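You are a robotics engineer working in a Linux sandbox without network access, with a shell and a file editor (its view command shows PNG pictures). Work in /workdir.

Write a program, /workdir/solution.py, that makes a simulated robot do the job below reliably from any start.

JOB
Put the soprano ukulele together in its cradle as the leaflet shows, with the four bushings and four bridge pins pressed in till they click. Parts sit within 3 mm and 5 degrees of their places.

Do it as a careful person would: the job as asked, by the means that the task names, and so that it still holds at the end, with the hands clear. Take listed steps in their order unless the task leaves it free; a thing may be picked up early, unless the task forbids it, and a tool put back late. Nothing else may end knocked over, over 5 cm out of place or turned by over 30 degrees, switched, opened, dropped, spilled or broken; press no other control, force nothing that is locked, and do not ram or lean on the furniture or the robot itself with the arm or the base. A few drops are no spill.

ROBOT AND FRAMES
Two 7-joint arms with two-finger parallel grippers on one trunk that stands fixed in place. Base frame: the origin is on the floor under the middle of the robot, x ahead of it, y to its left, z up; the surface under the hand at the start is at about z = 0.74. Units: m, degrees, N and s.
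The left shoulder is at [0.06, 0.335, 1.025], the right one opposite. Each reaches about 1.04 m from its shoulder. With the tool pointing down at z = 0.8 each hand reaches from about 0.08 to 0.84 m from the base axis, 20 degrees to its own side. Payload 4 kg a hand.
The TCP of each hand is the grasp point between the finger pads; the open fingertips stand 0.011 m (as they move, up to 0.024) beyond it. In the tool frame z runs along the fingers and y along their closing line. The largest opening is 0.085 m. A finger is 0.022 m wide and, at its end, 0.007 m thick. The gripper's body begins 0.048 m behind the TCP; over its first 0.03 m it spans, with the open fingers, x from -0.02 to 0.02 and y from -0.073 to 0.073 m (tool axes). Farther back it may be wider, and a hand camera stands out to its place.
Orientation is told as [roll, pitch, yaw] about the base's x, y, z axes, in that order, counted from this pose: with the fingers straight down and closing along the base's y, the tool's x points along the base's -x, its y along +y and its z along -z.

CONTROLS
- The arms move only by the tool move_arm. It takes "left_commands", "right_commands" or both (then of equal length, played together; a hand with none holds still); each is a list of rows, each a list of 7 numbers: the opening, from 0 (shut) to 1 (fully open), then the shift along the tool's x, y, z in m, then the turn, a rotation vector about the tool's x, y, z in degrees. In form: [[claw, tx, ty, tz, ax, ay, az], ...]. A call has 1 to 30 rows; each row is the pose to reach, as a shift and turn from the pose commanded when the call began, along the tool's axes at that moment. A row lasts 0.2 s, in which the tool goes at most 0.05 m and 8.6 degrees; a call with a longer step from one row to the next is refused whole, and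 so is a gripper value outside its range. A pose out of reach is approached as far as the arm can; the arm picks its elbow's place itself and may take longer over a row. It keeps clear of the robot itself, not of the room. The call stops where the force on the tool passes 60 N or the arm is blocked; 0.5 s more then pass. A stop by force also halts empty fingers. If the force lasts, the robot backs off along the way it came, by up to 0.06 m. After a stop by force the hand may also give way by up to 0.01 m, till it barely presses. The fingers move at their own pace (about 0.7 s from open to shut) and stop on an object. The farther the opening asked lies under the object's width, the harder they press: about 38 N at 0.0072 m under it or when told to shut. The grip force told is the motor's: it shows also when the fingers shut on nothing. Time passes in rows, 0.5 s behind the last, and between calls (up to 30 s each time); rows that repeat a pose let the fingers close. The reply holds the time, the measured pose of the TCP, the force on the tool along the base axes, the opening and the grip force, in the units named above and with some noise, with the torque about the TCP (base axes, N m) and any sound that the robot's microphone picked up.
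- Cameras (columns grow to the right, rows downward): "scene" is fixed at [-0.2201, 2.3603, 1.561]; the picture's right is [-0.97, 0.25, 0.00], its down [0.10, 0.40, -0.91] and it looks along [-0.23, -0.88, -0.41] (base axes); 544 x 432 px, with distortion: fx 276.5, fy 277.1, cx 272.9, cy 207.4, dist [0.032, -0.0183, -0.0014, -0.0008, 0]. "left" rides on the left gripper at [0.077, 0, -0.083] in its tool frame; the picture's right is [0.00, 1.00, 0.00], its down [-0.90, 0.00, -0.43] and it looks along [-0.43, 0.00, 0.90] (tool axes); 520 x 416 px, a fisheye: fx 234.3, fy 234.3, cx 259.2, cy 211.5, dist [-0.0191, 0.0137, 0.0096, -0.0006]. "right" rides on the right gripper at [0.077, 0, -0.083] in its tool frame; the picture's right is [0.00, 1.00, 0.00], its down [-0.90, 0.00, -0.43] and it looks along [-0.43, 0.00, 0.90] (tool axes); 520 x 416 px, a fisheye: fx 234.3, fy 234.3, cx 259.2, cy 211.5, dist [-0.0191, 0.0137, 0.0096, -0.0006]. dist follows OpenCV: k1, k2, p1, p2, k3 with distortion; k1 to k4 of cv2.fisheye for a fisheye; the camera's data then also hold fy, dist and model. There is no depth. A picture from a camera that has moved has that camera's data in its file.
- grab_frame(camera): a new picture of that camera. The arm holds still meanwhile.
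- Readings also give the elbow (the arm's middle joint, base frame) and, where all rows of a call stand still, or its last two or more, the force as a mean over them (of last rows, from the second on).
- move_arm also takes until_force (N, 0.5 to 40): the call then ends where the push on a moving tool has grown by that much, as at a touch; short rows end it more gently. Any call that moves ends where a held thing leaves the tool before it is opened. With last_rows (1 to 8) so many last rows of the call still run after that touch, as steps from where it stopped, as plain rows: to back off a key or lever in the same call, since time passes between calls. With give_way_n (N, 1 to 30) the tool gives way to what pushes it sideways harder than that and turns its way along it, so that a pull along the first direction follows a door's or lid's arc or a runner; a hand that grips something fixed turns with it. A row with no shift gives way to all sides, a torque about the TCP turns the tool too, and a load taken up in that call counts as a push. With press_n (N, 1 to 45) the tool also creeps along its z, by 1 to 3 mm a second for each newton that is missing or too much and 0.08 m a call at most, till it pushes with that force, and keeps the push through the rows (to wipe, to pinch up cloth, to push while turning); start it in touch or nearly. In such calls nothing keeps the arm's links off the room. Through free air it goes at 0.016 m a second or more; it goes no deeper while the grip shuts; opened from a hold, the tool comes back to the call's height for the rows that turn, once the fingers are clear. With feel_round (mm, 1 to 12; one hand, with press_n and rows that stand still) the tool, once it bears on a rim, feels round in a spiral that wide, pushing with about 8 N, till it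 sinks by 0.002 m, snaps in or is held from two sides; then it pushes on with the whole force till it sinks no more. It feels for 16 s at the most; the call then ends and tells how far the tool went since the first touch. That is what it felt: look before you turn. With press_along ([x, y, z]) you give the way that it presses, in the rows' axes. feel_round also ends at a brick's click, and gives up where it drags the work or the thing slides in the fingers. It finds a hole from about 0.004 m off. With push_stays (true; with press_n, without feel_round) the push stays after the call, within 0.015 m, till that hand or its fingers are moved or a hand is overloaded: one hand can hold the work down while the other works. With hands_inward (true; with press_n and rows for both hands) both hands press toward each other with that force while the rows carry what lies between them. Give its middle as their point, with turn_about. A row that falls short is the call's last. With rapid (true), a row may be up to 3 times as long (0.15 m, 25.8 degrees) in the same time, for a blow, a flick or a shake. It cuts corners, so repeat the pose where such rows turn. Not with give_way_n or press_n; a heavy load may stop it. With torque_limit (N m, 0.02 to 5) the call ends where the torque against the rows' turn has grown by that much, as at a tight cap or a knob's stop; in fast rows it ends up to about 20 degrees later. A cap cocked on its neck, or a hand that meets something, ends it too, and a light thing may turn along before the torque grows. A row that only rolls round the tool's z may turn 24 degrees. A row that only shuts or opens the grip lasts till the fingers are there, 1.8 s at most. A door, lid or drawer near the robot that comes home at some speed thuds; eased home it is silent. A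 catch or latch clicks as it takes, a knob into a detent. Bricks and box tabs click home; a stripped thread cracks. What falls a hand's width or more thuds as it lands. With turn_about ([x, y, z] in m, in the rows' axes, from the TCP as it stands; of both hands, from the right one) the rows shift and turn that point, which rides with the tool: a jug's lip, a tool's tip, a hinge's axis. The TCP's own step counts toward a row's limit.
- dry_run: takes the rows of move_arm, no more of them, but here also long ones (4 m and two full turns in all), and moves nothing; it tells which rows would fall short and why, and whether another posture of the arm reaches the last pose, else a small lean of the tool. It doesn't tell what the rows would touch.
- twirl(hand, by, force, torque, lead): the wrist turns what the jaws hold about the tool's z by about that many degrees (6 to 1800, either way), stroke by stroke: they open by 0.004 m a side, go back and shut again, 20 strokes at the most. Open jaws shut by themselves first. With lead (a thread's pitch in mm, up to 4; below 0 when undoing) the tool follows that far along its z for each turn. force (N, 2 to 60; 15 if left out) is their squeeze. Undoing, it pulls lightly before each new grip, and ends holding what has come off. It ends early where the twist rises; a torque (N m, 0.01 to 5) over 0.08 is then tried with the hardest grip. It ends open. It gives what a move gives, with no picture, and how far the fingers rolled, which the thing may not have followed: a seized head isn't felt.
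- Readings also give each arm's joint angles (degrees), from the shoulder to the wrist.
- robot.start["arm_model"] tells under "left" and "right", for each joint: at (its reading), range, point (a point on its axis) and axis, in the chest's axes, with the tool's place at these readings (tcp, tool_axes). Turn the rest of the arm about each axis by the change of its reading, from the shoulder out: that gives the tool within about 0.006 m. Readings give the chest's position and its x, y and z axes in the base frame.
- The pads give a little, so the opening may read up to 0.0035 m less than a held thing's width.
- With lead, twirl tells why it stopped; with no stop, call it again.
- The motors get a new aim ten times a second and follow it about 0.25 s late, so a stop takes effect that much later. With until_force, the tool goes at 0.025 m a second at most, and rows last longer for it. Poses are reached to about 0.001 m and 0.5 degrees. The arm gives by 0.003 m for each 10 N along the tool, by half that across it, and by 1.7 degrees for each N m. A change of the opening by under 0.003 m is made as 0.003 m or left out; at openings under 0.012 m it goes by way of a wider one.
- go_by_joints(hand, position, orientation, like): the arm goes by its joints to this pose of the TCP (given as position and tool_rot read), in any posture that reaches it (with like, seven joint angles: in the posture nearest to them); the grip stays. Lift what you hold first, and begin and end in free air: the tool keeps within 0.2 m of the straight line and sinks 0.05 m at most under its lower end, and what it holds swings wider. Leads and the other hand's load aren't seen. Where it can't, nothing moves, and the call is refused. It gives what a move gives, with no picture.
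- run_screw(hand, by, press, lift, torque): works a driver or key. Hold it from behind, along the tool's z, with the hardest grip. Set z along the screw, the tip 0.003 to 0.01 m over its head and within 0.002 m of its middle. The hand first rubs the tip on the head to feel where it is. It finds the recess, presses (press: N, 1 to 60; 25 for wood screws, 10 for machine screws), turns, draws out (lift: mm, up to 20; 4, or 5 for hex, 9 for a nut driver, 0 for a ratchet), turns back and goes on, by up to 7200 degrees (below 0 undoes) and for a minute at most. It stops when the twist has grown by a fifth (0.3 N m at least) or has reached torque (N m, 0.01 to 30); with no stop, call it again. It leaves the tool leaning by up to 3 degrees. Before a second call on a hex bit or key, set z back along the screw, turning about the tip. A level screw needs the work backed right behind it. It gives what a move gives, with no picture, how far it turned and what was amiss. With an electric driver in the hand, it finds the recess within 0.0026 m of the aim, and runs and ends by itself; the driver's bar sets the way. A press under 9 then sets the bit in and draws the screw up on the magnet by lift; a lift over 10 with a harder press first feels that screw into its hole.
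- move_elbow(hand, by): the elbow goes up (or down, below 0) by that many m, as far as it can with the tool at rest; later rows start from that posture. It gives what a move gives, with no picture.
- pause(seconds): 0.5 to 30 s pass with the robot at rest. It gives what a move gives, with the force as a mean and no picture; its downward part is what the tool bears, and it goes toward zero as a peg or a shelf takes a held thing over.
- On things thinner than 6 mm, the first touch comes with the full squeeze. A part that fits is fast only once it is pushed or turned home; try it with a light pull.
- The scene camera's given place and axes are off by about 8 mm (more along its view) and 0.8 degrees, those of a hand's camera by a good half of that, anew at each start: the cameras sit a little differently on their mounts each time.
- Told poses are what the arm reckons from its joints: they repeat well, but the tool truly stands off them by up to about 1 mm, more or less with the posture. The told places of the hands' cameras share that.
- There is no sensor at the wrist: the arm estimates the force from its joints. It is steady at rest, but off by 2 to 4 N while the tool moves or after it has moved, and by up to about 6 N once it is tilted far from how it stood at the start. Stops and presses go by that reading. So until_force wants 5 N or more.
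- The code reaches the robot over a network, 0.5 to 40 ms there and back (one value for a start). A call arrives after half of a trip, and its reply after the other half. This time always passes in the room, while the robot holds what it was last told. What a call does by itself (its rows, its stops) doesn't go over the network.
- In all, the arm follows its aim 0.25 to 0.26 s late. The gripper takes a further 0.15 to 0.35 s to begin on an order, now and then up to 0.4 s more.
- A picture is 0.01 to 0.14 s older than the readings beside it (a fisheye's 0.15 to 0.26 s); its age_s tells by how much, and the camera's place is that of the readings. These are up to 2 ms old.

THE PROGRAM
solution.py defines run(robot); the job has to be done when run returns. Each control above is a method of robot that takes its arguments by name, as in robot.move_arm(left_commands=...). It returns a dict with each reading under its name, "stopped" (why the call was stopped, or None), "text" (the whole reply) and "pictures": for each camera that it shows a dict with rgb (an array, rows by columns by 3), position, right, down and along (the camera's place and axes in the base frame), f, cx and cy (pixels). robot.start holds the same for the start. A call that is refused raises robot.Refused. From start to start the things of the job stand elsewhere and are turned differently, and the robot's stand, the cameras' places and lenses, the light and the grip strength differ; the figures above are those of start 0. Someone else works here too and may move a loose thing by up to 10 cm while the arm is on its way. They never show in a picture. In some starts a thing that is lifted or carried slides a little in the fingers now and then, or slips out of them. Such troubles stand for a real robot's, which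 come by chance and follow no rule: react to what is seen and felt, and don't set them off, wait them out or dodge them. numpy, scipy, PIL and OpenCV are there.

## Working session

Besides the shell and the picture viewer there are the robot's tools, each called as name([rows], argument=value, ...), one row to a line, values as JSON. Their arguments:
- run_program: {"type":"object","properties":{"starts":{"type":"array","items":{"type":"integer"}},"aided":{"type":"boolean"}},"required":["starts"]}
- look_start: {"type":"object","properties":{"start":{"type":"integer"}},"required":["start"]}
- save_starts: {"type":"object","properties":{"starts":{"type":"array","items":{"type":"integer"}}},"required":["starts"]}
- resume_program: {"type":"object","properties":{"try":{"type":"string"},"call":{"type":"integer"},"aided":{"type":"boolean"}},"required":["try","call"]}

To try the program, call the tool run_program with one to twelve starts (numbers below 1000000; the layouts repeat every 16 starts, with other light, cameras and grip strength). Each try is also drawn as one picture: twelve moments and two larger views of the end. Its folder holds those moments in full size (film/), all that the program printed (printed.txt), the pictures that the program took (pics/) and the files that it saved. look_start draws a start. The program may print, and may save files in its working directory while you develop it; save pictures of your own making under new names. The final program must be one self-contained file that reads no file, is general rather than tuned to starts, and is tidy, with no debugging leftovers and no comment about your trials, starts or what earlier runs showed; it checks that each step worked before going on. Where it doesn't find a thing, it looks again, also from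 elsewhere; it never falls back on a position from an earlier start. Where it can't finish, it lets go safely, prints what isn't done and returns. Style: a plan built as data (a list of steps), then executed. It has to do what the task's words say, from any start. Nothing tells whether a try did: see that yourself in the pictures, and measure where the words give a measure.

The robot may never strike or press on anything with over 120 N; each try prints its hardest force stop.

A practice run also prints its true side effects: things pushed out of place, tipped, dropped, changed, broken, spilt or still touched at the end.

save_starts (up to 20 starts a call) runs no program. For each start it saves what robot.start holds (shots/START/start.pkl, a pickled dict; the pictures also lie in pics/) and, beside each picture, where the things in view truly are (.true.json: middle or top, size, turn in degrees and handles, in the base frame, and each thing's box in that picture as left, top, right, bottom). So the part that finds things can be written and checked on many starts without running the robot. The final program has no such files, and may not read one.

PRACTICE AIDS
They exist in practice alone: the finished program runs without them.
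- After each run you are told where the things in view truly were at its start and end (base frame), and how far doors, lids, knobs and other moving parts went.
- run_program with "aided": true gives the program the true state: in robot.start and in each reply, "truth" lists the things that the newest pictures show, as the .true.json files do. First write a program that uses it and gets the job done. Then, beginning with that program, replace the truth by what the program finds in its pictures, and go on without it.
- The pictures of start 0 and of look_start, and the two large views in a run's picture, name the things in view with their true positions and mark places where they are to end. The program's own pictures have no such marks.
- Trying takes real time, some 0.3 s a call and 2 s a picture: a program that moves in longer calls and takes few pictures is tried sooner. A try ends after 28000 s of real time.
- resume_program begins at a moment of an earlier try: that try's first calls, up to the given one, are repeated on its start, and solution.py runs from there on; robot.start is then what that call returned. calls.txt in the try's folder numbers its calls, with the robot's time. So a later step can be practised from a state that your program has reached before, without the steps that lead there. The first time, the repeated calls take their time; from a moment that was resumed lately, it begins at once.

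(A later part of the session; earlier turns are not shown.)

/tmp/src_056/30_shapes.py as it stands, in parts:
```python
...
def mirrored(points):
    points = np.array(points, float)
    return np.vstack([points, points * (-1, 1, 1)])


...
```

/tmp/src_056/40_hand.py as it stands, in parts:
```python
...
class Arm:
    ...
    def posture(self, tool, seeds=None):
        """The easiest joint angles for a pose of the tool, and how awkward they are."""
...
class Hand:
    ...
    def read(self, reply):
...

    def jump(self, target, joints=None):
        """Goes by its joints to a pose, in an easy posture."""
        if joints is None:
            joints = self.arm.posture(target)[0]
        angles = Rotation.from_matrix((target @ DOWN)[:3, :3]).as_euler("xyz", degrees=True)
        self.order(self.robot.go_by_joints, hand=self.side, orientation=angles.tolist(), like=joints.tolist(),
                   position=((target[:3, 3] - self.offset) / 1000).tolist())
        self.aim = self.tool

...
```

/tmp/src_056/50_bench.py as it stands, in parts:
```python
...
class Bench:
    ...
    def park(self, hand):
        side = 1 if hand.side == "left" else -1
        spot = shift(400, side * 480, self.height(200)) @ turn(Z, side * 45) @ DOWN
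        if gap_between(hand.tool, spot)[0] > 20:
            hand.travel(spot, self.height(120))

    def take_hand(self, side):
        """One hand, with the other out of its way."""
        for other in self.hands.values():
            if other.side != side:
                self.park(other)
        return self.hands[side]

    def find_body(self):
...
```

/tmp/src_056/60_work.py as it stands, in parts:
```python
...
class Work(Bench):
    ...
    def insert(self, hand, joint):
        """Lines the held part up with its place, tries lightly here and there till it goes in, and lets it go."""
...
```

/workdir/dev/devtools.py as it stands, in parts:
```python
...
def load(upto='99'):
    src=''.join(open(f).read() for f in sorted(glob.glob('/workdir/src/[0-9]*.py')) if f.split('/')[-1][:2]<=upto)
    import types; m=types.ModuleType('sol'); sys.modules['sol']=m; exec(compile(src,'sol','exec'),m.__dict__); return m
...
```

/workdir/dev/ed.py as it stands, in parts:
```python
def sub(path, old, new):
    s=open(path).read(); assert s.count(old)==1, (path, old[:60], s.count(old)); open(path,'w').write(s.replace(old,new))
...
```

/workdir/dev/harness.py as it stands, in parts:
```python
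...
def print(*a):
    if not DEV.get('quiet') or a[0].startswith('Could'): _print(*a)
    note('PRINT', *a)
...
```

```bash
cd /workdir && head -4 runs/057_start37/trace.txt | sed 's/gap.*elb/elb/' | cut -c1-170;  head -4 runs/051_start24/trace.txt | sed 's/gap.*elb/elb/' | cut -c1-170; head -8 runs/057_start37/notes.txt | cut -c1-250; sed -n 76,169p src/50_bench.py; python3 - <<'E'
import pickle,glob
for f in sorted(glob.glob('/workdir/shots/*/start.pkl')):
    s=pickle.load(open(f,'rb')); print(f.split('/')[-2], [round(x) for x in s['left_joint angles']], [round(x) for x in s['right_joint angles']])
E
```

```text
   1    7.6 move_ r rows 10 open 85.0  | pos [ 400.4 -479.5 1007.9] rot [ -0.2   0.2 -44.8] elb 1435 j [-47  14 -29 100   7  68 152]
   2    9.7 move_ r rows 4 open 85.0  | pos [ 399.3 -480.  1008.9] rot [ -0.1   0.2 -44.9] elb 1435 j [-47  13 -29 100   7  68 152]
   3   11.8 move_ l rows 8 open 0.0  | pos [599.3 192.1 862.9] rot [ 0.3 -0.1 44.9] elb 1234 j [161 -61 111  79  57  78  84]
   4   13.1 move_ l rows 4 open 0.0  | pos [599.4 191.9 857.7] rot [ 0.   0.1 45. ] elb 1231 j [161 -62 111  80  57  77  83]
   1    5.6 move_ r rows 10 open 85.0  | pos [ 399.8 -480.7 1008.5] rot [  0.3   0.  -45.2] elb 1437 j [-39  12 -18 101   4  68 155]
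   2    6.9 move_ r rows 4 open 85.0  | pos [ 399.6 -480.4 1008. ] rot [  0.2  -0.1 -45.1] elb 1437 j [-39  12 -18 101   4  67 155]
   3    9.8 move_ l rows 8 open 0.0  | pos [605.1 160.4 863.9] rot [ 0.  -0.1 44.9] elb 1253 j [168 -58 119  76  50  74  86]
   4   11.9 move_ l rows 4 open 0.0  | pos [605.  157.3 856.9] rot [ 0.  -0.1 44.9] elb 1249 j [168 -59 119  76  51  74  86]
   0    0.0 ==== step 0 find the body real 0
   0    0.0 ==== step 1 tune the left camera real 8
   6   17.5 top 807.61 [-1.6  1.4  6.8]
  19   33.5 tuned 1.00 1 [-2.62 -7.47  1.41  0.13  0.05  0.2 ]
  19   33.5 ==== step 2 look over the left half of the bench real 26
  30   50.1    > left hand out of reach, approached as far as the arm can: row 5 (row 5: joint 3, 7 at its end (1 is at the shoulder); short by 0.023 m and 1.0 degrees)
  31   50.8    > left hand out of reach, approached as far as the arm can: row 1 (row 1: joint 3, 7 at its end (1 is at the shoulder); short by 0.01 m and 1.0 degrees)
  32   50.8 ==== step 3 tune the right camera real 36
        self.board = body

    def tune_camera(self, side):
        """Learns how a camera sits on its hand and how it renders colours, from a touch and views of the body."""
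        hand = self.take_hand(side)
        sign = 1 if side == "left" else -1
        on_top = hand.in_reach(above(self.board, -30, sign * 40, fingertip(0), sign * 45), 712)
        hand.travel(shift(z=25) @ on_top, self.height(CLEAR), 0)
        top = self.height(hand.feel(shift(z=-15) @ on_top) - 15) - hand.offset[2]
        note("top", top, hand.force)
        readings, views = [], []
        for x, y, z, yaw, lean in ((50, 0, 90, 0, 0), (0, 50, 70, 90, 0), (0, 20, 110, 90, 20), (-40, 0, 70, 180, 0)):
            spot = above(self.board, x, sign * (y + 40), z, sign * yaw) @ turn(Y, lean)
            hand.travel(hand.in_reach(spot), self.height(CLEAR), 85)
            readings.append(hand.tool)
            views.append(hand.look())
        hand.learn_told_mount(readings, views)
        self.board = at_height(self.board, top + hand.offset[2])

        colours, seen = views[0].colours(Plot(self.board, (-45, 45), (40, 100), 3).points)
        hand.balance = hand.balance * SPRUCE / np.median(colours[seen], 0)
        fits = []
        for start in sorted(product((0, -6, 6), (0, -6, 6), (0, -9, 9)), key=lambda start: norm(np.array(start))):
            fits.append(fit_mount(hand, views, hand.told_mount @ shift(*start), self.board))
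            if fits[-1][0] > 0.8:
                break
        share, mount, body = max(fits, key=lambda found: found[0])
        note("tuned", share, len(fits), as_six(inv(hand.told_mount) @ mount))
        if share < 0.6:
            raise Trouble("its views of the body do not agree")
        hand.mount, self.board = mount, body

    def look_from(self, hand, spots):
        """Pictures with the tool over some points of the workboard, each given with a yaw, or as near as it gets."""
        views = []
        for x, y, z, yaw in spots:
            with suppress(Short):
                hand.travel(hand.in_reach(above(self.board, x, y, z, yaw)), self.height(max(z, CLEAR)), 85)
            views.append(hand.look())
        return views

    def survey(self, side, aside=0, zone=WORKSPACE):
        """Takes pictures of one hand's half of a zone."""
        near, far, end, outward = (110, 330, 520, 40) if side == "left" else (-140, -400, -520, -40)
        spots = [(50, near, 180), (50, far, 180), (-40, far, 0), (-40, near, 0)]
        if zone is TABLETOP:
            spots += [(-220, near, 0), (-220, far, 0), (-120, end, outward), (20, end, outward)]
        self.views += self.look_from(self.take_hand(side), [(x - aside, y + aside, 110, yaw) for x, y, yaw in spots])

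    def take_stock(self):
        """Finds the parts in the pictures of the surveys."""
        for kind in KINDS:
            self.parts += in_holders(self.views, kind, self.relief())
        for kind in KINDS:
            if self.missing(kind):
                self.parts += lying_about(self.views, kind, self.missing(kind), self.relief())
        self.views = []

    def search_near(self, kind, point):
        """Looks for a part round a point, from two sides and, unless it shows plainly, from farther round."""
        x, y, _ = apply(inv(self.board), point)
        hand, views = self.take_hand(kind.side), []
        for spots in ([(-40, -25, 180), (40, 25, 0)], [(0, 130, 0), (0, -130, 0)]):
            views += self.look_from(hand, [(min(x + dx, 80 if yaw else 190), y + dy, 70, yaw) for dx, dy, yaw in spots])
            found = lying_about(views, kind, 1, self.relief(), self.decoys, point, 220)
            if found and found[0].sureness > 0.4:
                break
        self.parts += found

    def notice_pins(self, view, point):
        """Finds anew, in a picture from close by, the pins that lie round a point."""
        near = [pin for pin in self.loose(PINS) if norm(pin.middle - point) < 50]
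        relief = Relief(self.board, [part for part in self.parts if part not in near])
        for found in lying_about([view], PINS, 3, relief, centre=point, reach=50):
            known = min(near, key=lambda pin: norm(pin.middle - found.middle), default=None)
            if known and norm(known.middle - found.middle) < 10:
                near.remove(known)
                known.pose, known.sureness = found.pose, found.sureness
            elif found.sureness > 0.4:
                self.parts.append(found)

    def locate(self, kind):
        """Makes sure that a loose part of a kind is known; one that can roll is looked for all over the table."""
        zone = WORKSPACE if kind.period else TABLETOP
        for aside in (0, 60, -50):
            for side in sorted(self.hands, key=lambda side: side != kind.side):
                if not self.loose(kind):
                    self.survey(side, aside, zone)
                    self.parts += lying_about(self.views, kind, self.missing(kind), self.relief(zone=zone), self.decoys)
                    self.views = []
            if self.loose(kind):
                return
            self.doubts = []
        raise Trouble(f"no {kind.name} is in sight")
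0 [-1, 14, -31, 89, 7, 79, 150] [-21, 18, -60, 81, 16, 89, 142]
1 [-1, 16, -33, 85, 8, 82, 148] [-20, 29, -55, 83, 24, 80, 145]
10 [-39, 27, -87, 89, 27, 90, 132] [-31, 33, -71, 85, 32, 84, 140]
11 [-11, 20, -31, 84, 10, 79, 160] [-33, 21, -73, 88, 20, 86, 140]
12 [-28, 33, -70, 81, 31, 86, 139] [-14, 31, -51, 81, 24, 79, 142]
13 [-1, 31, -38, 75, 19, 80, 144] [-35, 34, -80, 81, 34, 92, 139]
14 [-8, 25, -35, 81, 14, 79, 152] [-26, 32, -62, 86, 28, 79, 142]
15 [-10, 30, -44, 82, 20, 77, 145] [7, 20, -32, 73, 10, 90, 143]
2 [7, 18, -28, 75, 8, 89, 146] [-38, 33, -78, 85, 33, 87, 140]
3 [-1, 9, -25, 85, 4, 87, 156] [-12, 16, -47, 80, 11, 89, 146]
4 [-7, 30, -43, 78, 20, 80, 144] [-10, 19, -49, 82, 14, 85, 141]
5 [-36, 26, -84, 84, 26, 93, 134] [7, 23, -34, 84, 13, 77, 139]
6 [5, 22, -36, 81, 13, 80, 139] [-23, 28, -57, 83, 24, 81, 146]
7 [-14, 29, -49, 79, 22, 82, 145] [-21, 18, -58, 87, 16, 83, 142]
8 [-16, 28, -48, 82, 21, 79, 147] [-7, 19, -45, 86, 14, 81, 142]
9 [-2, 33, -42, 75, 22, 80, 141] [-17, 31, -55, 81, 25, 81, 142]
```

save_starts(starts=[37,24])

```text
shots/37: start.pkl, pics/000_scene.true.json, pics/000_right.true.json, pics/000_left.true.json
shots/24: start.pkl, pics/000_scene.true.json, pics/000_right.true.json, pics/000_left.true.json
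```

```bash
cd /workdir && python3 - <<'E'
import pickle,glob
for n in (24,37):
    s=pickle.load(open('/workdir/shots/%d/start.pkl'%n,'rb')); print(n, [round(x) for x in s['left_joint angles']], s['left_position'], s['left_elbow'], [round(x) for x in s['right_joint angles']], s['arm_model']['left']['at'])
E
awk '$1>=183 && $1<=200' runs/057_start31/trace.txt | sed 's/gap.*elb/elb/' | cut -c1-170; awk '$1>=180 && $1<=200' runs/057_start31/notes.txt | cut -c1-200
```

```text
24 [133, -41, 86, 93, 41, 90, 132] [0.4624, 0.2853, 1.0424] [0.253, 0.5211, 1.3458] [-5, 16, -40, 80, 10, 88, 146] [132.95, -41.02, 86.44, 92.8, 40.93, 90.11, 132.53]
37 [135, -45, 78, 87, 45, 100, 128] [0.4639, 0.2837, 1.0788] [0.2759, 0.5289, 1.3269] [-5, 32, -42, 78, 21, 78, 143] [135.42, -45.04, 78.17, 86.9, 44.82, 100.49, 128.27]
 183  283.8 move_ r rows 7 open 46.0 {'until_force': 6} | pos [ 774.8 -326.2  783.2] rot [-1.1 -0.1 90.8] elb 1154 j [  1  72   2  29  -2  78 -89]
 184  285.1 move_ r rows 4 open 46.0 {'until_force': 6} | pos [ 775.  -326.4  780.2] rot [-1.1 -0.1 90.8] elb 1152 j [  1  72   2  29  -2  77 -89]
 185  286.1 move_ r rows 2 open 46.0  | pos [ 774.8 -326.6  782.8] rot [-1.1 -0.1 90.8] elb 1154 j [  1  72   2  29  -2  78 -89]
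 186  287.9 move_ r rows 2 open 0.0  | pos [ 774.8 -326.6  783.1] rot [-1.1 -0.1 90.8] elb 1154 j [  1  72   2  29  -2  78 -89]
 187  289.4 move_ r rows 5 open 0.0 {'until_force': 12} | pos [ 774.9 -326.4  795.4] rot [-1.1 -0.1 90.8] elb 1159 j [  1  71   2  28  -2  79 -89]
 188  292.8 move_ r rows 14 open 0.0  | pos [612.9 -88.2 863.7] rot [   0.5    0.2 -179.5] elb 1296 j [ 16  50 -16  65  14  67 -32]
 189  294.1 move_ r rows 4 open 0.0  | pos [613.  -87.9 862.5] rot [   0.    -0.2 -179.6] elb 1295 j [ 16  50 -16  65  14  67 -32]
 190  297.7 move_ r rows 13 open 0.0  | pos [613.4 -87.8 838.5] rot [   1.3   81.9 -178.5] elb 939 j [ 93 101  72 123 -19 -33 -85]
 191  300.6 move_ r rows 12 open 0.0 {'until_force': 6} | pos [613.7 -88.3 827.1] rot [ -2.4  82.7 177.7] elb 920 j [ 93 104  71 121 -22 -32 -86]
 192  301.8 move_ r rows 2 open 42.3  | pos [613.7 -88.3 827.1] rot [ -2.3  82.7 177.7] elb 920 j [ 93 104  71 121 -22 -32 -86]
 193  302.9 move_ r rows 3 open 42.3  | pos [613.9 -89.  856.8] rot [ -2.4  82.7 177.7] elb 955 j [ 92  99  72 124 -18 -34 -84]
 194  306.5 move_ r rows 13 open 42.3  | pos [614.3 -88.8 882.6] rot [   0.     0.1 -180. ] elb 1302 j [ 16  49 -15  63  12  69 -31]
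 195  309.7 move_ r rows 13 open 17.2  | pos [ 632.7 -148.4  877. ] rot [ -0.1   0.1 -90.5] elb 1284 j [  2  52 -35  64  28  71  55]
 196  311.0 move_ r rows 4 open 17.2  | pos [ 633.3 -146.8  879.2] rot [ -0.1   0.1 -91.1] elb 1285 j [  2  52 -34  64  28  72  54]
 198  312.2 move_ r rows 2 open 23.1  | pos [ 633.3 -146.8  879.1] rot [ -0.1   0.1 -91.1] elb 1285 j [  2  52 -34  64  28  72  54]
 199  313.4 move_ r rows 3 open 23.1  | pos [ 633.1 -146.6  903.7] rot [ -0.1   0.1 -91.1] elb 1293 j [  2  51 -35  62  27  75  55]
 200  316.6 move_ r rows 13 open 85.0  | pos [ 593.6 -113.3  877.4] rot [   0.2    0.  -179.7] elb 1322 j [ 16  45 -13  72  10  64 -29]
 181  280.3 free nut [-0.25 -0.28  1.6  -1.04 -0.05 -0.07] [0.97 1.  ] #38
 181  280.3 examine nut [-0.22 -0.16  1.25 -0.06 -0.01 -0.06] [0.97 1.  ] #38
 181  280.3 forms [(1, np.float64(0.99), np.float64(0.99))]
 181  280.3 BELIEF nut1 [ 140. -431.  -42.] yaw 1 sure 0.60 truth ((140, -431, -41), (0, 90)) #38
 184  285.1 floor -3.94 [-1.9  1.1  2.1]
 186  287.9 grip 34.30 0.63 True [ 140.04 -437.75  -25.05   -0.88   -0.73   90.65]
 191  300.6 set down -1.29 [-0.1 -0.7  6. ] 919.90 [ 93.4 103.7  70.8 121.4 -21.9 -31.8 -85.7]
 197  311.0 examine nut [ 7.27  2.26  0.17 -0.   -0.04 -0.17] [0.29] #39
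 197  311.0 BELIEF nut [   0. -198.   10.] yaw -91 sure 0.60 truth ((-5, -198, 10), (89, 0)) #39
 197  311.0 PRINT The nut: it is not where it was seen.
 197  311.0 TROUBLE [  -0.91 -257.6    71.5  -128.66 -125.67   -0.02]
```

```bash
cd /workdir && python3 - <<'E'
import sys; sys.path.insert(0,'dev')
from ed import *
sub('src/50_bench.py','''        """One hand, with the other out of its way."""
        for other in self.hands.values():
            if other.side != side:
                self.park(other)
        return self.hands[side]
''','''        """One hand, with its arm in an easy posture and the other out of its way."""
        hand = self.hands[side]
        for other in self.hands.values():
            if other is not hand:
                self.park(other)
        if hand.mirrored():
            self.park(hand)
            with suppress(Trouble):
                hand.jump(hand.aim)
        return hand
''')
sub('src/40_hand.py','''    def jump(self, target, joints=None):
        """Goes by its joints to a pose, in an easy posture."""
        if joints is None:
            joints = self.arm.posture(target)[0]
        angles''','''    def mirrored(self):
        """Whether the shoulder or the wrist is bent the other way, so that other joints soon meet their limits."""
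        return self.joints[1] < 0 or self.joints[5] < 0

    def jump(self, target):
        """Goes by its joints to a pose, in an easy posture."""
        joints = self.arm.posture(target)[0]
        angles''')
E
grep -n "jump(" src/*.py; cat dev/pecks.py; python3 dev/pecks.py 057 nut;  python3 dev/pecks.py 057 saddle; python3 dev/pecks.py 057 pin | cut -c1-260
```

```text
src/40_hand.py:210:            self.jump(self.in_reach(shift(z=70) @ over))
src/40_hand.py:219:    def jump(self, target):
src/50_bench.py:69:                hand.jump(hand.aim)
import sys,glob,re
from collections import defaultdict
D=defaultdict(list)
for pat in sys.argv[1].split(','):
  for f in sorted(glob.glob('/workdir/runs/%s*/notes.txt'%pat)):
    step=None; cur=[]
    for l in list(open(f))+['0 0 ==== step 99 x real']:
        if '==== step' in l:
            if cur: D[step].append(f.split('/')[-2].replace('_start','s')+' '+' '.join(cur))
            step=re.sub(r'\d','',l.split('step')[1].split('real')[0]).replace('fit','').replace('the','').strip(); cur=[]
        elif ' lowered ' in l:
            w=l.split('lowered')[1].split('[')[0].split(); cur.append('(%s)%.1f'%(','.join('%g'%round(float(a),1) for a in w[:-1]),float(w[-1])))
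        elif 'PRINT' in l: cur.append('!'+l.split(':')[-1].strip()[:14].replace(' ','_'))
for k,v in D.items():
    if len(sys.argv)>2 and k not in sys.argv[2].split(','): continue
    print('==',k)
    easy=[x for x in v if len(x.split())==2]
    print('  first try:',len(easy),' '.join(x.split(')')[-1] for x in easy))
    for x in v:
        if x not in easy: print('  ',x[:330])
== nut
  first try: 5 2.0 1.6 2.2 1.6 0.9
   057s28 (0,-0.2,0)2.9 (0,0.2,0)8.5 (0,-0.2,0.9)1.6
   057s29 (0,-0.2,0)3.7 (0,0.2,0)3.5 (0,-0.2,0.9)2.3 (0,-0.7,0)3.8 (0,0.2,0.9)8.4 (0,0.7,0)8.3 (0,-0.2,-0.9)3.5 (0,-0.7,0.9)4.3 (0,-1.1,0)4.6 (0,0.2,-0.9)8.4 (0,0.7,0.9)3.5 (0,-0.7,-0.9)4.2 (0,-0.2,0)2.3 (0,0.2,0)3.7 (0,-0.2,0.9)3.5 (0,-0.7,0)4.6 (0,0.2,0.9)2.4 (0,0.7,0)8.8 (0,-0.2,-0.9)3.9 (0,-0.7,0.9)4.7 (0,-1.1,0)4.8 (0,0.2,-0.9
   057s31 !it_slipped_out !it_is_not_wher (0,-0.2,0)1.9
   057s32 (0,-0.2,0)3.6 (0,0.2,0)7.8 (0,-0.2,0.9)3.6 (0,-0.7,0)3.8 (0,0.2,0.9)7.8 (0,0.7,0)7.8 (0,-0.2,-0.9)7.8 (0,-0.7,0.9)3.9 (0,-1.1,0)3.9 (0,0.2,-0.9)7.8 (0,0.7,0.9)7.8 (0,-0.7,-0.9)3.0 (0,-0.2,0)2.8 (0,0.2,0)7.2 (0,-0.2,0.9)2.1
   057s35 !it_slipped_out (0,-0.2,0)2.6 (0,0.2,0)2.7 (0,-0.2,0.9)2.6 (0,-0.7,0)2.6 (0,0.2,0.9)2.7 (0,0.7,0)8.6 (0,-0.2,-0.9)4.5 (0,-0.7,0.9)2.6
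   057s38 (0,-0.2,0)2.5 (0,0.2,0)3.8 (0,-0.2,0.9)3.7 (0,-0.7,0)4.6 (0,0.2,0.9)2.4 (0,0.7,0)9.0 (0,-0.2,-0.9)4.5 (0,-0.7,0.9)4.4 (0,-1.1,0)4.9 (0,0.2,-0.9)3.7 (0,0.7,0.9)3.7 (0,-0.7,-0.9)2.3
== saddle
  first try: 7 -0.1 0.4 0.9 0.7 0.5 -0.3 0.3
   057s29 (-0.2,0,0)5.2 (-0.2,0.5,0)5.2 (-0.2,0,-0.7)5.0 (-0.2,-0.5,0)5.0 (0.6,0,0)0.1
   057s33 (-0.2,0,0)4.5 (-0.2,0.5,0)4.3 (-0.2,0,-0.7)4.9 (-0.2,-0.5,0)4.6 (0.6,0,0)4.5 (-0.2,0.5,-0.7)5.3 (-0.2,1,0)4.7 (0.6,0.5,0)4.9 (-0.2,0,0.7)0.2
   057s35 (-0.2,0,0)5.2 (-0.2,0.5,0)0.8
   057s38 (-0.2,0,0)4.4 (-0.2,0.5,0)4.2 (-0.2,0,-0.7)4.5 (-0.2,-0.5,0)4.2 (0.6,0,0)4.4 (-0.2,0.5,-0.7)4.3 (-0.2,1,0)4.3 (0.6,0.5,0)4.3 (-0.2,0,0.7)4.6 (-0.2,-0.5,-0.7)4.4 (-0.2,-1,0)4.3 (0.6,0,-0.7)4.6 (0.6,-0.5,0)4.2 (-1,0,0)4.4 (-0.2,0.5,0.7)4.5 (-0.2,1,-0.7)4.5 (0.6,0.5,-0.7)4.5 (0.6,1,0)4.5 (-1,0.5,0)4.2 (-0.2,-0.5,0.7)4.4 (-0.
== pin
  first try: 31 7.7 8.8 6.7 7.5 11.8 8.5 11.5 7.6 7.1 8.8 9.4 9.6 6.2 7.9 8.2 8.0 8.6 9.0 9.0 7.7 8.5 7.8 9.9 10.1 7.3 7.5 7.9 7.1 7.7 6.7 7.7
   057s28 !it_is_not_wher (0,-0.4,0)8.2
   057s29 !it_has_slid_in (0,-0.4,0)7.5
   057s30 (0,-0.4,0)17.4 (0,0.6,0)8.4
   057s30 (0,0.4,0)15.7 (0,1.4,0)15.8 (-0,-0.6,0)15.6 (-0.9,0.9,0)15.7 (0.9,-0.1,0)15.6 (-0.9,-0.1,0)15.5 (0.9,0.9,0)15.6 (0,0.4,0)16.0 (-1.7,0.4,0)15.9 (1.7,0.4,0)16.1 (-0.9,-1.1,0)15.9 (0.9,1.9,0)15.9 (0.9,-1.1,0)15.9 (-0.9,1.9,0)16.1 (0,1.4,0)15.8 (-0,-0.6,
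   057s31 (0,-0.4,0)16.9 (0,0.6,0)17.2 (-0,-1.4,0)11.1
   057s31 !the_fingers_cl (-0,-1.2,0)7.4
   057s31 (-0,-1.2,0)16.2 (-0,-0.2,0)16.0 (-0,-2.2,0)15.9 (-0.9,-0.7,0)16.0 (0.9,-1.7,0)15.9 (-0.9,-1.7,0)16.2 (0.9,-0.7,0)16.1 (-0,-1.2,0)15.6 (-1.7,-1.2,0)15.8 (1.7,-1.2,0)15.6 (-0.9,-2.7,0)15.8 (0.9,0.3,0)15.5 (0.9,-2.7,0)15.8 (-0.9,0.3,0)15.6 (-0,-0.2,0)15
   057s33 !it_had_to_be_d (0,-0.4,0)10.4
   057s33 !it_is_not_wher (0,-0.4,0)8.2
   057s34 !it_is_not_wher (0,-0.4,0)8.4
   057s34 !something_is_i (0,-0.4,0)7.7
   057s36 (0,-0.4,0)13.3 (0,0.6,0)13.6 (-0,-1.4,0)8.1
   057s39 !it_has_slid_in (0,-0.4,0)7.3
```

```bash
cd /workdir && for s in 30 31; do n=$(grep -n "does not go in" runs/057_start$s/notes.txt | head -1 | cut -d: -f1); awk -v n=$n 'NR<=n+22' runs/057_start$s/notes.txt | awk '/==== step/{buf=""} {buf=buf"\n"$0} END{print buf}' | grep -v "poised\|again" | awk '/lowered/{k++; if(k>3 && k<20) next} {print}' | cut -c1-170; done
```

```text
 732  998.8 ==== step 21 check the saddle real 747
 742 1015.9 base bridge [-0.04  0.05  0.04  0.01 -0.   -0.25] [0.7  0.57] #100

 900 1308.0 ==== step 21 check the saddle real 945
 910 1325.7 base bridge [-0.47 -0.1   0.07  0.    0.   -0.1 ] [0.68 0.63] #124
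```

```bash
cd /workdir && cat > dev/story.py <<'E'
"""story.py RUN PATTERN [after]: the step in which PATTERN first occurs, compactly"""
import sys,re
L=open('runs/%s/notes.txt'%sys.argv[1]).read().split('\n'); i=next(k for k,l in enumerate(L) if sys.argv[2] in l)
a=max(k for k in range(i) if '==== step' in L[k]); k=0
for l in L[a:i+int(sys.argv[3]) if len(sys.argv)>3 else i+20]:
    if 'poised' in l or 'again' in l or 'stopped' in l and 'touch' in l: continue
    k = k+1 if 'lowered' in l else 0
    if k>3: continue
    print(re.sub(r' +',' ',l)[:170])
E
python3 dev/story.py 057_start30 "does not go in" 24; python3 dev/story.py 057_start31 "does not go in" 24
```

```text
 531 744.1 ==== step 19 fit pin 4 real 529
 534 750.5 examine pin [ 0.03 0. -0.01 -0. 0.14 0.02] [0.93] #86
 534 750.5 BELIEF pin [-105. 198. -66.] yaw -20 sure 0.47 truth ((-106, 199, -63), (249, 90)) #86
 538 757.9 floor 2.02 [ 0.8 -1.4 -0.2]
 540 760.3 grip 7.20 -0.07 False [-113.88 198.44 -42.55 0. -0. 174.94]
 550 775.9 examine pin [ 0. -0. 0. -0. 0.02 0. ] [0.91] #87
 550 775.9 BELIEF pin [-143. 200. -66.] yaw -93 sure 0.34 truth ((-145, 200, -63), (-28, 83)) #87
 554 784.0 floor 1.59 [ 0.4 -0.6 0.5]
 556 786.5 grip 7.20 0.50 True [-158.76 201.07 -42.22 0. -0.01 -3.61]
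 561 796.7 hold pin [-0.91 -0.21 0.07 0.02 12.9 -0.01] [0.95] #88
 567 802.0 base bridge [ 0.9 -1.3 0.78 -0. -0.01 -0.32] [0.72 0.53] #89
 572 808.0 lowered 0.00 0.40 0.00 15.66 [-1.7 1.2 0.3] [14.61 0.35 -5.66 0.05 0.09 -0. ]
 577 813.4 lowered 0.00 1.40 0.00 15.76 [-0.9 1.2 -0.3] [14.78 -0.01 -5.49 0.07 0.09 0.1 ]
 581 817.8 lowered -0.00 -0.60 0.00 15.56 [-0.3 0.7 0.4] [14.66 -0.05 -5.22 -0.15 -0.11 -0.04]
 602 839.6 hold pin [-0.99 -0.15 0.06 0. 7.05 0.54] [0.92] #90
 608 844.6 base bridge [ 0.23 0.68 0.76 -0. -0.01 -0.08] [0.81 0.56] #91
 613 850.5 lowered 0.00 0.40 0.00 16.04 [-1.2 0.4 -0.7] [15.51 0.06 -4.11 -0.11 0.15 0.09]
 619 856.9 lowered -1.73 0.40 0.00 15.94 [-0.9 0.5 -0.5] [15.66 -0.1 -3.13 -0.01 0.15 0.07]
 624 862.4 lowered 1.73 0.40 0.00 16.14 [-0.8 0.5 -0.6] [15.71 0.12 -3.72 0.38 0.35 0.05]
 678 919.5 PRINT The pin: it does not go in.
 678 919.5 TROUBLE [-16.27 131.46 45.88 83.15 -76.81 63.71]
 689 935.9 examine pin [ 0.02 -0.04 -0.01 0. 0.07 0.01] [0.95] #92
 689 935.9 BELIEF pin [-141. 190. -66.] yaw 3 sure 0.41 truth ((-142, 189, -63), (70, 83)) #92
 693 942.1 floor 1.85 [ 0.5 -0.5 -0.9]
 695 944.5 grip 6.90 0.30 True [-140.42 173.86 -42.02 0. 0. 93.24]
 700 953.2 hold pin [ 1.17 -0.08 0.02 0.02 -1.51 0.57] [0.96] #93
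 703 955.5 base bridge [-0.23 -0.6 0.56 -0. -0.01 0.24] [0.73 0.61] #94
 706 959.9 lowered 0.00 0.40 0.00 8.02 [ 0.2 2.5 -0.1] [ 7.91 0.42 -1.44 -0.13 0.2 0.12]
 707 960.8 raised 11.02
 716 971.1 base bridge [-0.84 0.58 0.79 -0.01 0.02 0.64] [0.7 0.7] #96
 719 976.7 touch 5.41 0.00 [0.7 0.2 1.5]
 720 982.4 > heard: snap
 720 982.4 pushed 26 0.01 0.00 [-1.4 0.6 3.5] 28.50 True
 722 984.5 ==== step 20 check the nut and the fretboard real 739
 732 998.8 base neck [ 0.26 -1.54 -0.01 0.05 0.02 -0.15] [0.75 0.94] #98
 732 998.8 inspect nut [ 0.1 -0.31 1.2 -0.1 -0.71 0.48] [0.88 0.95] #98
 732 998.8 misfit 0.36 1.20 0.87
 732 998.8 inspect fretboard [-0.17 -0.74 -0.32 0.03 0.64 -0.01] [0.57 0.6 ] #98
 732 998.8 misfit 0.76 -0.25 0.64
 732 998.8 ==== step 21 check the saddle real 747
 742 1015.9 base bridge [-0.04 0.05 0.04 0.01 -0. -0.25] [0.7 0.57] #100
 742 1015.9 inspect saddle [ 0.01 -0.06 1.4 0.1 -0.72 0.18] [0.95 1. ] #100
 684 1039.6 ==== step 19 fit pin 4 real 713
 687 1045.4 examine pin [ 0.03 0.1 0.03 -0. 0.19 0.03] [0.95] #110
 687 1045.4 BELIEF pin [-67. 197. -53.] yaw 60 sure 0.64 truth ((-68, 198, -52), (-31, 90)) #110
 691 1053.3 floor 0.75 [ 1.3 -1.2 1. ]
 693 1055.6 grip 7.30 0.13 False [-62.57 194.28 -29.95 0. -0. 150.02]
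 703 1069.8 examine pin [-0.01 0.01 0.01 0. -0.05 -0.01] [0.86] #111
 703 1069.8 BELIEF pin [-145. 192. -66.] yaw 61 sure 0.55 truth ((-145, 194, -65), (-30, 90)) #111
 707 1077.3 floor 1.11 [-0.1 1.3 1.3]
 709 1079.5 grip 6.60 0.30 True [-131.01 184.49 -43.02 0.02 -0.01 150.91]
 714 1088.5 hold pin [ 0.34 -0. 0.01 0. 8.41 0.22] [0.94] #112
 720 1093.8 base bridge [ 0.01 0.22 0.11 -0.01 -0.01 -0.62] [0.9 0.52] #113
 725 1099.5 lowered -0.00 -1.20 0.00 16.17 [ 0.8 -2.7 2.9] [15.62 -0.13 -4.17 -0.04 0.1 -0.37]
 731 1105.7 lowered -0.00 -0.20 0.00 15.97 [-0.3 -2.3 2.8] [15.49 0.42 -3.87 -0.06 0.19 0.2 ]
 737 1112.0 lowered -0.00 -2.20 0.00 15.87 [ 0.6 -0.5 4. ] [15.23 -0.39 -4.46 -0.1 0.29 -0.08]
 760 1135.8 hold pin [ 0.31 -0.02 -0. 0. 9.35 0.18] [0.8] #114
 766 1140.9 base bridge [ 0.19 -0.23 0.35 -0.01 -0.01 -0.42] [0.9 0.52] #115
 768 1144.0 lowered -0.00 -1.20 0.00 15.60 [-0.5 -1.2 3.5] [14.96 0.18 -4.4 -0.03 -0.36 0.27]
 774 1150.4 lowered -1.73 -1.20 0.00 15.80 [ 1.2 -2.2 4.1] [15.09 0.44 -4.68 0.34 -0.06 0.1 ]
 780 1156.6 lowered 1.73 -1.20 0.00 15.60 [ 0.7 -2.2 3.2] [14.98 0.61 -4.32 0.34 -0.06 0.1 ]
 841 1221.0 PRINT The pin: it does not go in.
 841 1221.0 TROUBLE [-17.67 129.26 44.08 83.96 -78.55 63.18]
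 852 1238.6 examine pin [ 0.01 -0.08 -0.03 -0. 0.06 0.01] [0.95] #116
 852 1238.6 BELIEF pin [-141. 190. -66.] yaw 3 sure 0.68 truth ((-141, 190, -65), (249, 83)) #116
 856 1245.1 floor 1.38 [0.8 1.6 2.1]
 858 1247.5 grip 6.60 0.20 True [-140.11 174.76 -42.92 -0.01 0.01 92.53]
 863 1256.2 hold pin [ 0.16 -0.02 0.01 -0.01 0.51 -0.26] [0.99] #117
 869 1261.4 base bridge [ 0.15 -0.27 -0.21 0. 0.01 0.17] [0.75 0.59] #118
 874 1267.9 lowered -0.00 -1.20 0.00 7.11 [ 1.1 -3. 4.5] [ 7.07 -0.13 -0.74 -0.13 0.03 -0. ]
 875 1268.8 raised 10.31
 884 1279.8 base bridge [-0.22 0.37 -0.47 -0.01 0.01 0.75] [0.72 0.7 ] #120
 887 1285.2 touch 7.26 0.00 [0.2 0.4 1.9]
 888 1291.0 > heard: snap
 888 1291.0 pushed 26 0.26 0.00 [-1.1 1.8 4.5] 22.90 True
 890 1293.1 ==== step 20 check the nut and the fretboard real 940
 900 1308.0 base neck [ 0.33 0.16 0.04 0. -0. 0.09] [0.65 0.99] #122
 900 1308.0 inspect nut [-0.26 0.24 1.06 -0.02 0.35 -0.15] [0.8 0.97] #122
 900 1308.0 misfit 0.37 1.06 0.38
 900 1308.0 inspect fretboard [ 0.21 -0.09 -0.83 0.05 3.07 -0.14] [0.62 0.48] #122
 900 1308.0 misfit 0.34 -0.74 3.07
 900 1308.0 ==== step 21 check the saddle real 945
 910 1325.7 base bridge [-0.47 -0.1 0.07 0. 0. -0.1 ] [0.68 0.63] #124
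 910 1325.7 inspect saddle [ 0.22 0.29 1.06 -0.1 0.84 -0.34] [0.79 0.83] #124
```

```bash
cd /workdir && cat > dev/swing.py <<'E'
import glob,re,sys
rows=[]
for f in sorted(glob.glob('runs/04[6-9]*/notes.txt')+glob.glob('runs/05*/notes.txt')):
    cur=None
    for l in open(f):
        if ' hold pin' in l:
            v=[float(x) for x in re.search(r'\[(.*?)\]',l).group(1).split()]
            if cur: rows.append(cur+['next round'])
            cur=[f.split('/')[1],v[4],v[0],0]
        elif cur and ' lowered ' in l: cur[3]+=1
        elif cur and (' raised ' in l or 'PRINT' in l): rows.append(cur+['ok' if 'raised' in l else l.split(':')[-1].strip()]); cur=None
import numpy as np
for lo,hi in ((-99,-6),(-6,-4),(-4,-2),(-2,0),(0,2),(2,4),(4,6),(6,8),(8,99)):
    R=[r for r in rows if lo<=r[1]<hi]
    print(lo,hi,len(R),'first',sum(r[3]==1 and r[4]=='ok' for r in R),'later',[r[3] for r in R if r[3]>1 and r[4]=='ok'],'other',[(r[3],r[4][:12]) for r in R if r[4]!='ok'])
E
python3 dev/swing.py
```

```text
-99 -6 75 first 23 later [2, 2, 2, 2, 2, 4, 2, 2] other [(0, 'it has slid '), (0, 'it has slid '), (0, 'it has slid '), (7, 'next round'), (7, 'it does not '), (0, 'it has slid '), (0, 'it has slid '), (0, 'it has slid '), (0, 'it has slid '), (0, 'it has slid '), (0, 'it has slid '), (0, 'it has slid '), (7, 'next round'), (7, 'it does not '), (0, 'it has slid '), (0, 'it has slid '), (7, 'next round'), (0, 'it has slid '), (0, 'next round'), (0, 'next round'), (0, 'next round'), (0, 'next round'), (0, 'next round'), (0, 'next round'), (0, 'next round'), (0, 'next round'), (0, 'next round'), (0, 'next round'), (0, 'next round'), (0, 'next round'), (0, 'next round'), (0, 'next round'), (0, 'next round'), (0, 'next round'), (0, 'next round'), (0, 'next round'), (0, 'next round'),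 (0, 'next round'), (0, 'next round'), (0, 'next round'), (0, 'next round'), (0, 'next round'), (0, 'next round'), (0, 'it has slid ')]
-6 -4 18 first 4 later [2, 3, 2, 4] other [(0, 'next round'), (0, 'next round'), (0, 'next round'), (0, 'next round'), (0, 'next round'), (0, 'next round'), (0, 'next round'), (0, 'next round'), (0, 'next round'), (7, 'next round')]
-4 -2 51 first 35 later [3, 2, 4, 2, 2] other [(0, 'it has slid '), (0, 'next round'), (0, 'next round'), (0, 'next round'), (0, 'next round'), (0, 'next round'), (0, 'next round'), (0, 'it has slid '), (7, 'next round'), (0, 'it has slid '), (0, 'it has slid ')]
-2 0 46 first 27 later [2, 3, 5, 2, 2, 4, 2, 2, 3, 2] other [(0, 'next round'), (0, 'next round'), (0, 'next round'), (0, 'next round'), (0, 'next round'), (0, 'next round'), (7, 'next round'), (7, 'next round'), (7, 'it does not ')]
0 2 4 first 2 later [] other [(0, 'next round'), (0, 'it has slid ')]
2 4 1 first 0 later [3] other []
4 6 1 first 0 later [3] other []
6 8 2 first 0 later [] other [(0, 'next round'), (13, 'it does not ')]
8 99 3 first 0 later [] other [(7, 'next round'), (7, 'next round'), (13, 'it does not ')]
```

```bash
cd /workdir && python3 dev/story.py 057_start38 "does not go in" 22; python3 dev/story.py 057_start29 "does not go in" 22; sed -n 60,112p src/33_kit.py
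```

```text
 438 585.1 ==== step 15 fit the saddle real 407
 441 588.0 examine saddle [ 0.14 0.09 -0.03 -0. 0.01 0.56] [1.] #68
 444 590.8 examine saddle [ 0.02 -0.09 0.04 -0. 0.01 -0.17] [1. 0.94] #69
 447 595.2 grip 3.30 0.51 True [ -22.21 198.13 -17.04 0.01 -0. -179.49]
 451 600.0 hold saddle [-0.02 0. -0. -0. -0. 0. ] [0.5] #70
 457 605.5 hold saddle [-0.03 -0. -0.07 -0. -0.16 0. ] [1.] #71
 457 605.5 base bridge [ 0.61 0.21 0.91 0. -0.03 -0.35] [0.82 0.77] #71
 462 611.5 lowered -0.20 0.00 0.00 4.40 [-1.1 -2.7 0.5] [-0.91 0.33 -4.4 -0.2 -0.18 0.02]
 468 618.2 lowered -0.20 0.50 0.00 4.20 [-2.1 -2. 1.8] [ 0.19 0.44 -4.2 0.2 -0.08 -0.08]
 471 621.9 lowered -0.20 0.00 -0.70 4.50 [-1. -0.4 0.9] [-0.51 0.24 -4.5 -0.2 0.32 0.22]
 590 754.0 hold saddle [-0.5 0. -0.05 0. -0.05 0. ] [0.5] #72
 593 756.7 hold saddle [-0.11 -0. -0.14 0. -0.34 -0. ] [1.] #73
 593 756.7 base bridge [-0.23 -0.59 0.06 0. -0.03 0.11] [0.79 0.81] #73
 598 762.6 lowered -0.20 0.00 0.00 5.12 [ 0.7 -0.5 1. ] [ 0.02 -0.26 -5.12 -0. 0.04 -0.08]
 604 768.8 lowered -0.20 0.50 0.00 5.12 [-0.4 0.1 1.4] [ 0.13 -0.56 -5.12 -0. 0.04 -0.08]
 610 775.0 lowered -0.20 0.00 -0.70 5.42 [-2.3 -1.7 1. ] [ 0.32 -0.26 -5.42 -0. -0.26 -0.28]
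 725 898.8 PRINT The saddle: it does not go in.
 725 898.8 TROUBLE [ 1.11 96.59 41.37 179.8 0.47 0.79]
 735 913.0 examine saddle [-0.03 0.22 0.12 0.1 0.27 0.15] [1.] #74
 738 915.8 examine saddle [ 0.03 -0.12 -0.06 0. -0.05 0.06] [1. 0.98] #75
 741 920.4 grip 3.00 0.41 True [ 111.39 189.56 -25.04 0.06 -0. -178.99]
 745 925.8 hold saddle [-0.32 0. -0.03 0. -0.03 0. ] [0.5] #76
 750 930.4 hold saddle [-0.02 0. -0.06 0. -0.15 0. ] [1.] #77
 750 930.4 base bridge [-0.12 0.24 0.43 0. -0.04 0.17] [0.75 0.76] #77
 755 936.6 lowered -0.20 0.00 0.00 0.07 [-1. -0.3 1.8] [ 0.33 0.18 -0.07 -0. -0.14 0.2 ]
 762 942.4 base bridge [-0. -0.26 -0.03 0. -0.05 0. ] [0.72 0.67] #79
 762 942.4 inspect saddle [ 0.4 -0.07 0.69 0.02 0.02 0.24] [0.91 0.53] #79
 762 942.4 misfit 0.40 0.69 0.24
 762 942.4 ==== step 16 fit pin 1 real 634
 765 949.7 examine pin [ 0. 0.04 0.01 -0. 0.03 0. ] [0.85] #80
 765 949.7 BELIEF pin [ 23. 205. -53.] yaw 2 sure 0.61 truth ((22, 205, -52), (116, 83)) #80
 769 956.5 floor 1.23 [-3.1 0.7 6.2]
 771 958.8 grip 7.00 0.20 True [ 23.58 189.62 -29.82 0. -0. 92.22]
 776 967.3 hold pin [ 0.86 -0.06 0.02 -0.02 -0.94 -0.45] [0.95] #81
 781 971.5 base bridge [ 0.02 -0.2 -0.32 -0. 0. -0.02] [0.71 0.87] #82
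 786 978.0 lowered 0.00 -0.40 0.00 7.33 [-2.4 -1.7 3.4] [ 7.26 0.1 -1.07 0.03 -0.12 0.04]
 133 200.1 ==== step 9 fit the nut real 177
 139 213.7 examine nut [ 0.37 0.21 0.08 -0. -0. 0.67] [1.] #28
 142 216.6 examine nut [ 0.08 0.02 0.19 -0. 0.01 -0.6 ] [1. 0.89] #29
 145 221.1 grip 5.20 -0.11 True [ 142.34 -425.42 -15.7 -3.1 0.08 178.96]
 149 226.4 hold nut [-0.53 0. -0.05 0. -0.03 0. ] [0.5] #30
 155 231.6 hold nut [-0.48 -0. -0.06 -0. -0.05 -0. ] [1.] #31
 155 231.6 base neck [ 0.11 -1.56 -0.04 0.02 0. -0.29] [0.65 0.54] #31
 160 237.8 lowered 0.00 -0.20 0.00 3.74 [-1.1 0.4 0.5] [ 1.21 -0.44 -3.7 0.08 0.33 -0.04]
 166 245.0 lowered 0.00 0.25 0.00 3.54 [-0.4 -0.4 0.2] [-0.49 -0.06 -3.56 -0.02 -0.07 -0.04]
 172 252.4 lowered 0.00 -0.20 0.90 2.34 [-0.2 -0.8 0.5] [ 0.18 0.28 -2.34 0.08 0.43 -0.14]
 225 312.3 hold nut [-0.61 -0. -0.06 0. -0.03 -0. ] [0.69] #32
 231 317.4 hold nut [-0.49 0. -0.09 0. -0.11 -0. ] [1.] #33
 231 317.4 base neck [ 0.13 -0.18 -0.18 0.05 -0. 0.15] [0.6 0.56] #33
 236 324.2 lowered 0.00 -0.20 0.00 2.32 [-0.4 0.4 0.1] [-0.24 -0.5 -2.33 -0.05 -0.02 0.01]
 239 328.7 lowered 0.00 0.25 0.00 3.72 [-0.8 0.1 0. ] [ 0.3 -0.06 -3.71 -0.05 -0.02 0.01]
 245 335.7 lowered 0.00 -0.20 0.90 3.52 [-0.8 -0.3 0.5] [-0.29 -0.91 -3.53 -0.04 -0.02 -0.09]
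 289 388.5 PRINT The nut: it does not go in.
 289 388.5 TROUBLE [ -0.57 -248.68 38.99 -179.88 2.45 -3.14]
 299 401.2 examine nut [-0.05 -0.07 -0.02 -0.1 -0.03 -0.18] [1.] #34
 302 404.2 examine nut [-0. 0.02 -0.04 0. -0. -0.31] [1. 0.71] #35
 305 408.5 grip 5.20 -0.27 True [ 70.33 -230.33 -24.44 -0.02 -0. 177.95]
 309 412.8 hold nut [-0.42 -0. 0.09 0. -0.1 0. ] [0.55] #36
 315 418.0 hold nut [-0.3 0. 0.08 -0. 0.18 0. ] [1.] #37
 315 418.0 base neck [ 0.44 0.19 -0.19 0.02 -0. -0.2 ] [0.62 0.49] #37
 320 424.4 lowered 0.00 -0.20 0.00 2.49 [-0.5 -0.5 0.4] [-0.02 0.18 -2.49 0.18 0.29 -0.09]
 323 428.9 lowered 0.00 0.25 0.00 3.39 [ 0.3 -0.7 0.3] [-0.02 0.13 -3.39 0.08 -0.11 -0.09]
 326 433.5 lowered 0.00 -0.20 0.90 2.39 [0.1 0.6 1.4] [ 0.48 0.19 -2.39 -0.12 0.29 0.01]
    def height_doubt(self):
        """How far its height may differ from that of lying flat on what is under it."""
        return 1.5 if self.long else 0.4

    @property
    def thin(self):
        """Whether the fingertips have to go down to the floor for it."""
        return self.grip[2] + self.lying(self.tip)[2, 3] < 0.6

    @property
    def odds(self):
        """A bonus for fitting pictures the right way up, which is the likeliest."""
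        return 0 if self.righted else 0.08

    @property
    def forms(self):
        """The ways in which it may stand, or have toppled."""
        return [kind for kind in KINDS + TOPPLED if kind.name == self.name]

    def lying(self, tip):
        """Its pose when it lies tipped on a floor, with its middle over the origin."""
        corners = apply(turn(X, tip), self.shape.corners)
        middle = (corners.min(0) + corners.max(0)) / 2
        return shift(-middle[0], -middle[1], -corners[:, 2].min()) @ turn(X, tip)

    def toppled(self, shape, depth, period):
        """The same part a quarter turn farther from upright; it is held with its next foot just out of the fingers."""
        return replace(self, shape=shape, grip=(0, shape.corners[:, 1].min() + 12.5, -depth, -90), period=period,
                       width=min(np.ptp(shape.corners[:, 0]), 72), holders=(), telltale=None, righted=self)


BODIES = Kind("body", None, 1, BODY, None, None, None)
NECKS = Kind("neck", "right", 1, NECK, RED_BROWN, (0, -95, -14, -90), 38.0, [(144.8, -108.1, -15.1)], lyings=(0, 4),
             least=0.6, glints=[solid.corners for solid in NECK_KEYS + NECK_DOWELS + NECK_POSTS])
FRETBOARDS = Kind("fretboard", "left", 1, FRETBOARD, DARK_BROWN, (0, 110, -4.3, 90), 40.0, [(152, -45.7, -40)],
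                  least=0.55, telltale=FRET_WIRES, glints=[prism([(21, y - 1), (21, y + 1)], 1, 0) for y in FRETS])
NUTS = Kind("nut", "right", 1, bone_block(34, 4.9, 11), PALE, (0, 0, -4.5, 180), 5.2, [(142, -425.6, -36.3)], period=180,
            in_hand=held_bone_block(34, 4.9, 11),
            tries=(grid([0], [-0.2, 0.25, -0.65, 0.7, -1.1], [0, 0.9, -0.9], 12),) * 2)
BUSHINGS = Kind("bushing", "right", 4, BUSHING, YELLOW, (0, 0, -4.5, 180), 12.3,
                [(-53, -390.6, -40.1), (-23, -435.6, -40.1), (7, -390.6, -40.1), (37, -435.6, -40.1)], period=0,
                tries=honeycomb(1.1, -0.3, 0, 0))
BRIDGES = Kind("bridge", "left", 1, BRIDGE, DARK_BROWN, (0, 0, -6.5, 180), 26.0, [(137, 239.4, -39.1)], least=0.35,
               telltale=SADDLE_SLOT)
SADDLES = Kind("saddle", "left", 1, bone_block(53.6, 2.9, 10), PALE, (0, 0, -4, 180), 3.2, [(-23, 199.4, -37.3)],
               period=180, in_hand=held_bone_block(53.6, 2.9, 10),
               tries=(grid([-0.2, 0.6, -1], [0, 0.5, -0.5, 1, -1], [0, -0.7, 0.7], 24),) * 2)
PINS = Kind("pin", "left", 4, PIN, PALE, (0, -7, -3.6, 90), 7.0, tip=83, lyings=(83,), period=0, least=0.55,
            in_hand=HELD_PIN, tries=honeycomb(1.0, 0, -0.4, 90))
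KINDS = [NECKS, FRETBOARDS, BRIDGES, NUTS, SADDLES, BUSHINGS, PINS]

TOPPLED = [NUTS.toppled(bone_block(34, 11, 4.9), 4.5, 180), SADDLES.toppled(bone_block(53.6, 10, 2.9), 2.7, 180),
           BUSHINGS.toppled(tumbled(BUSHING, -90), 10, 360), BRIDGES.toppled(tumbled(BRIDGE, -90), 16, 360)]
```

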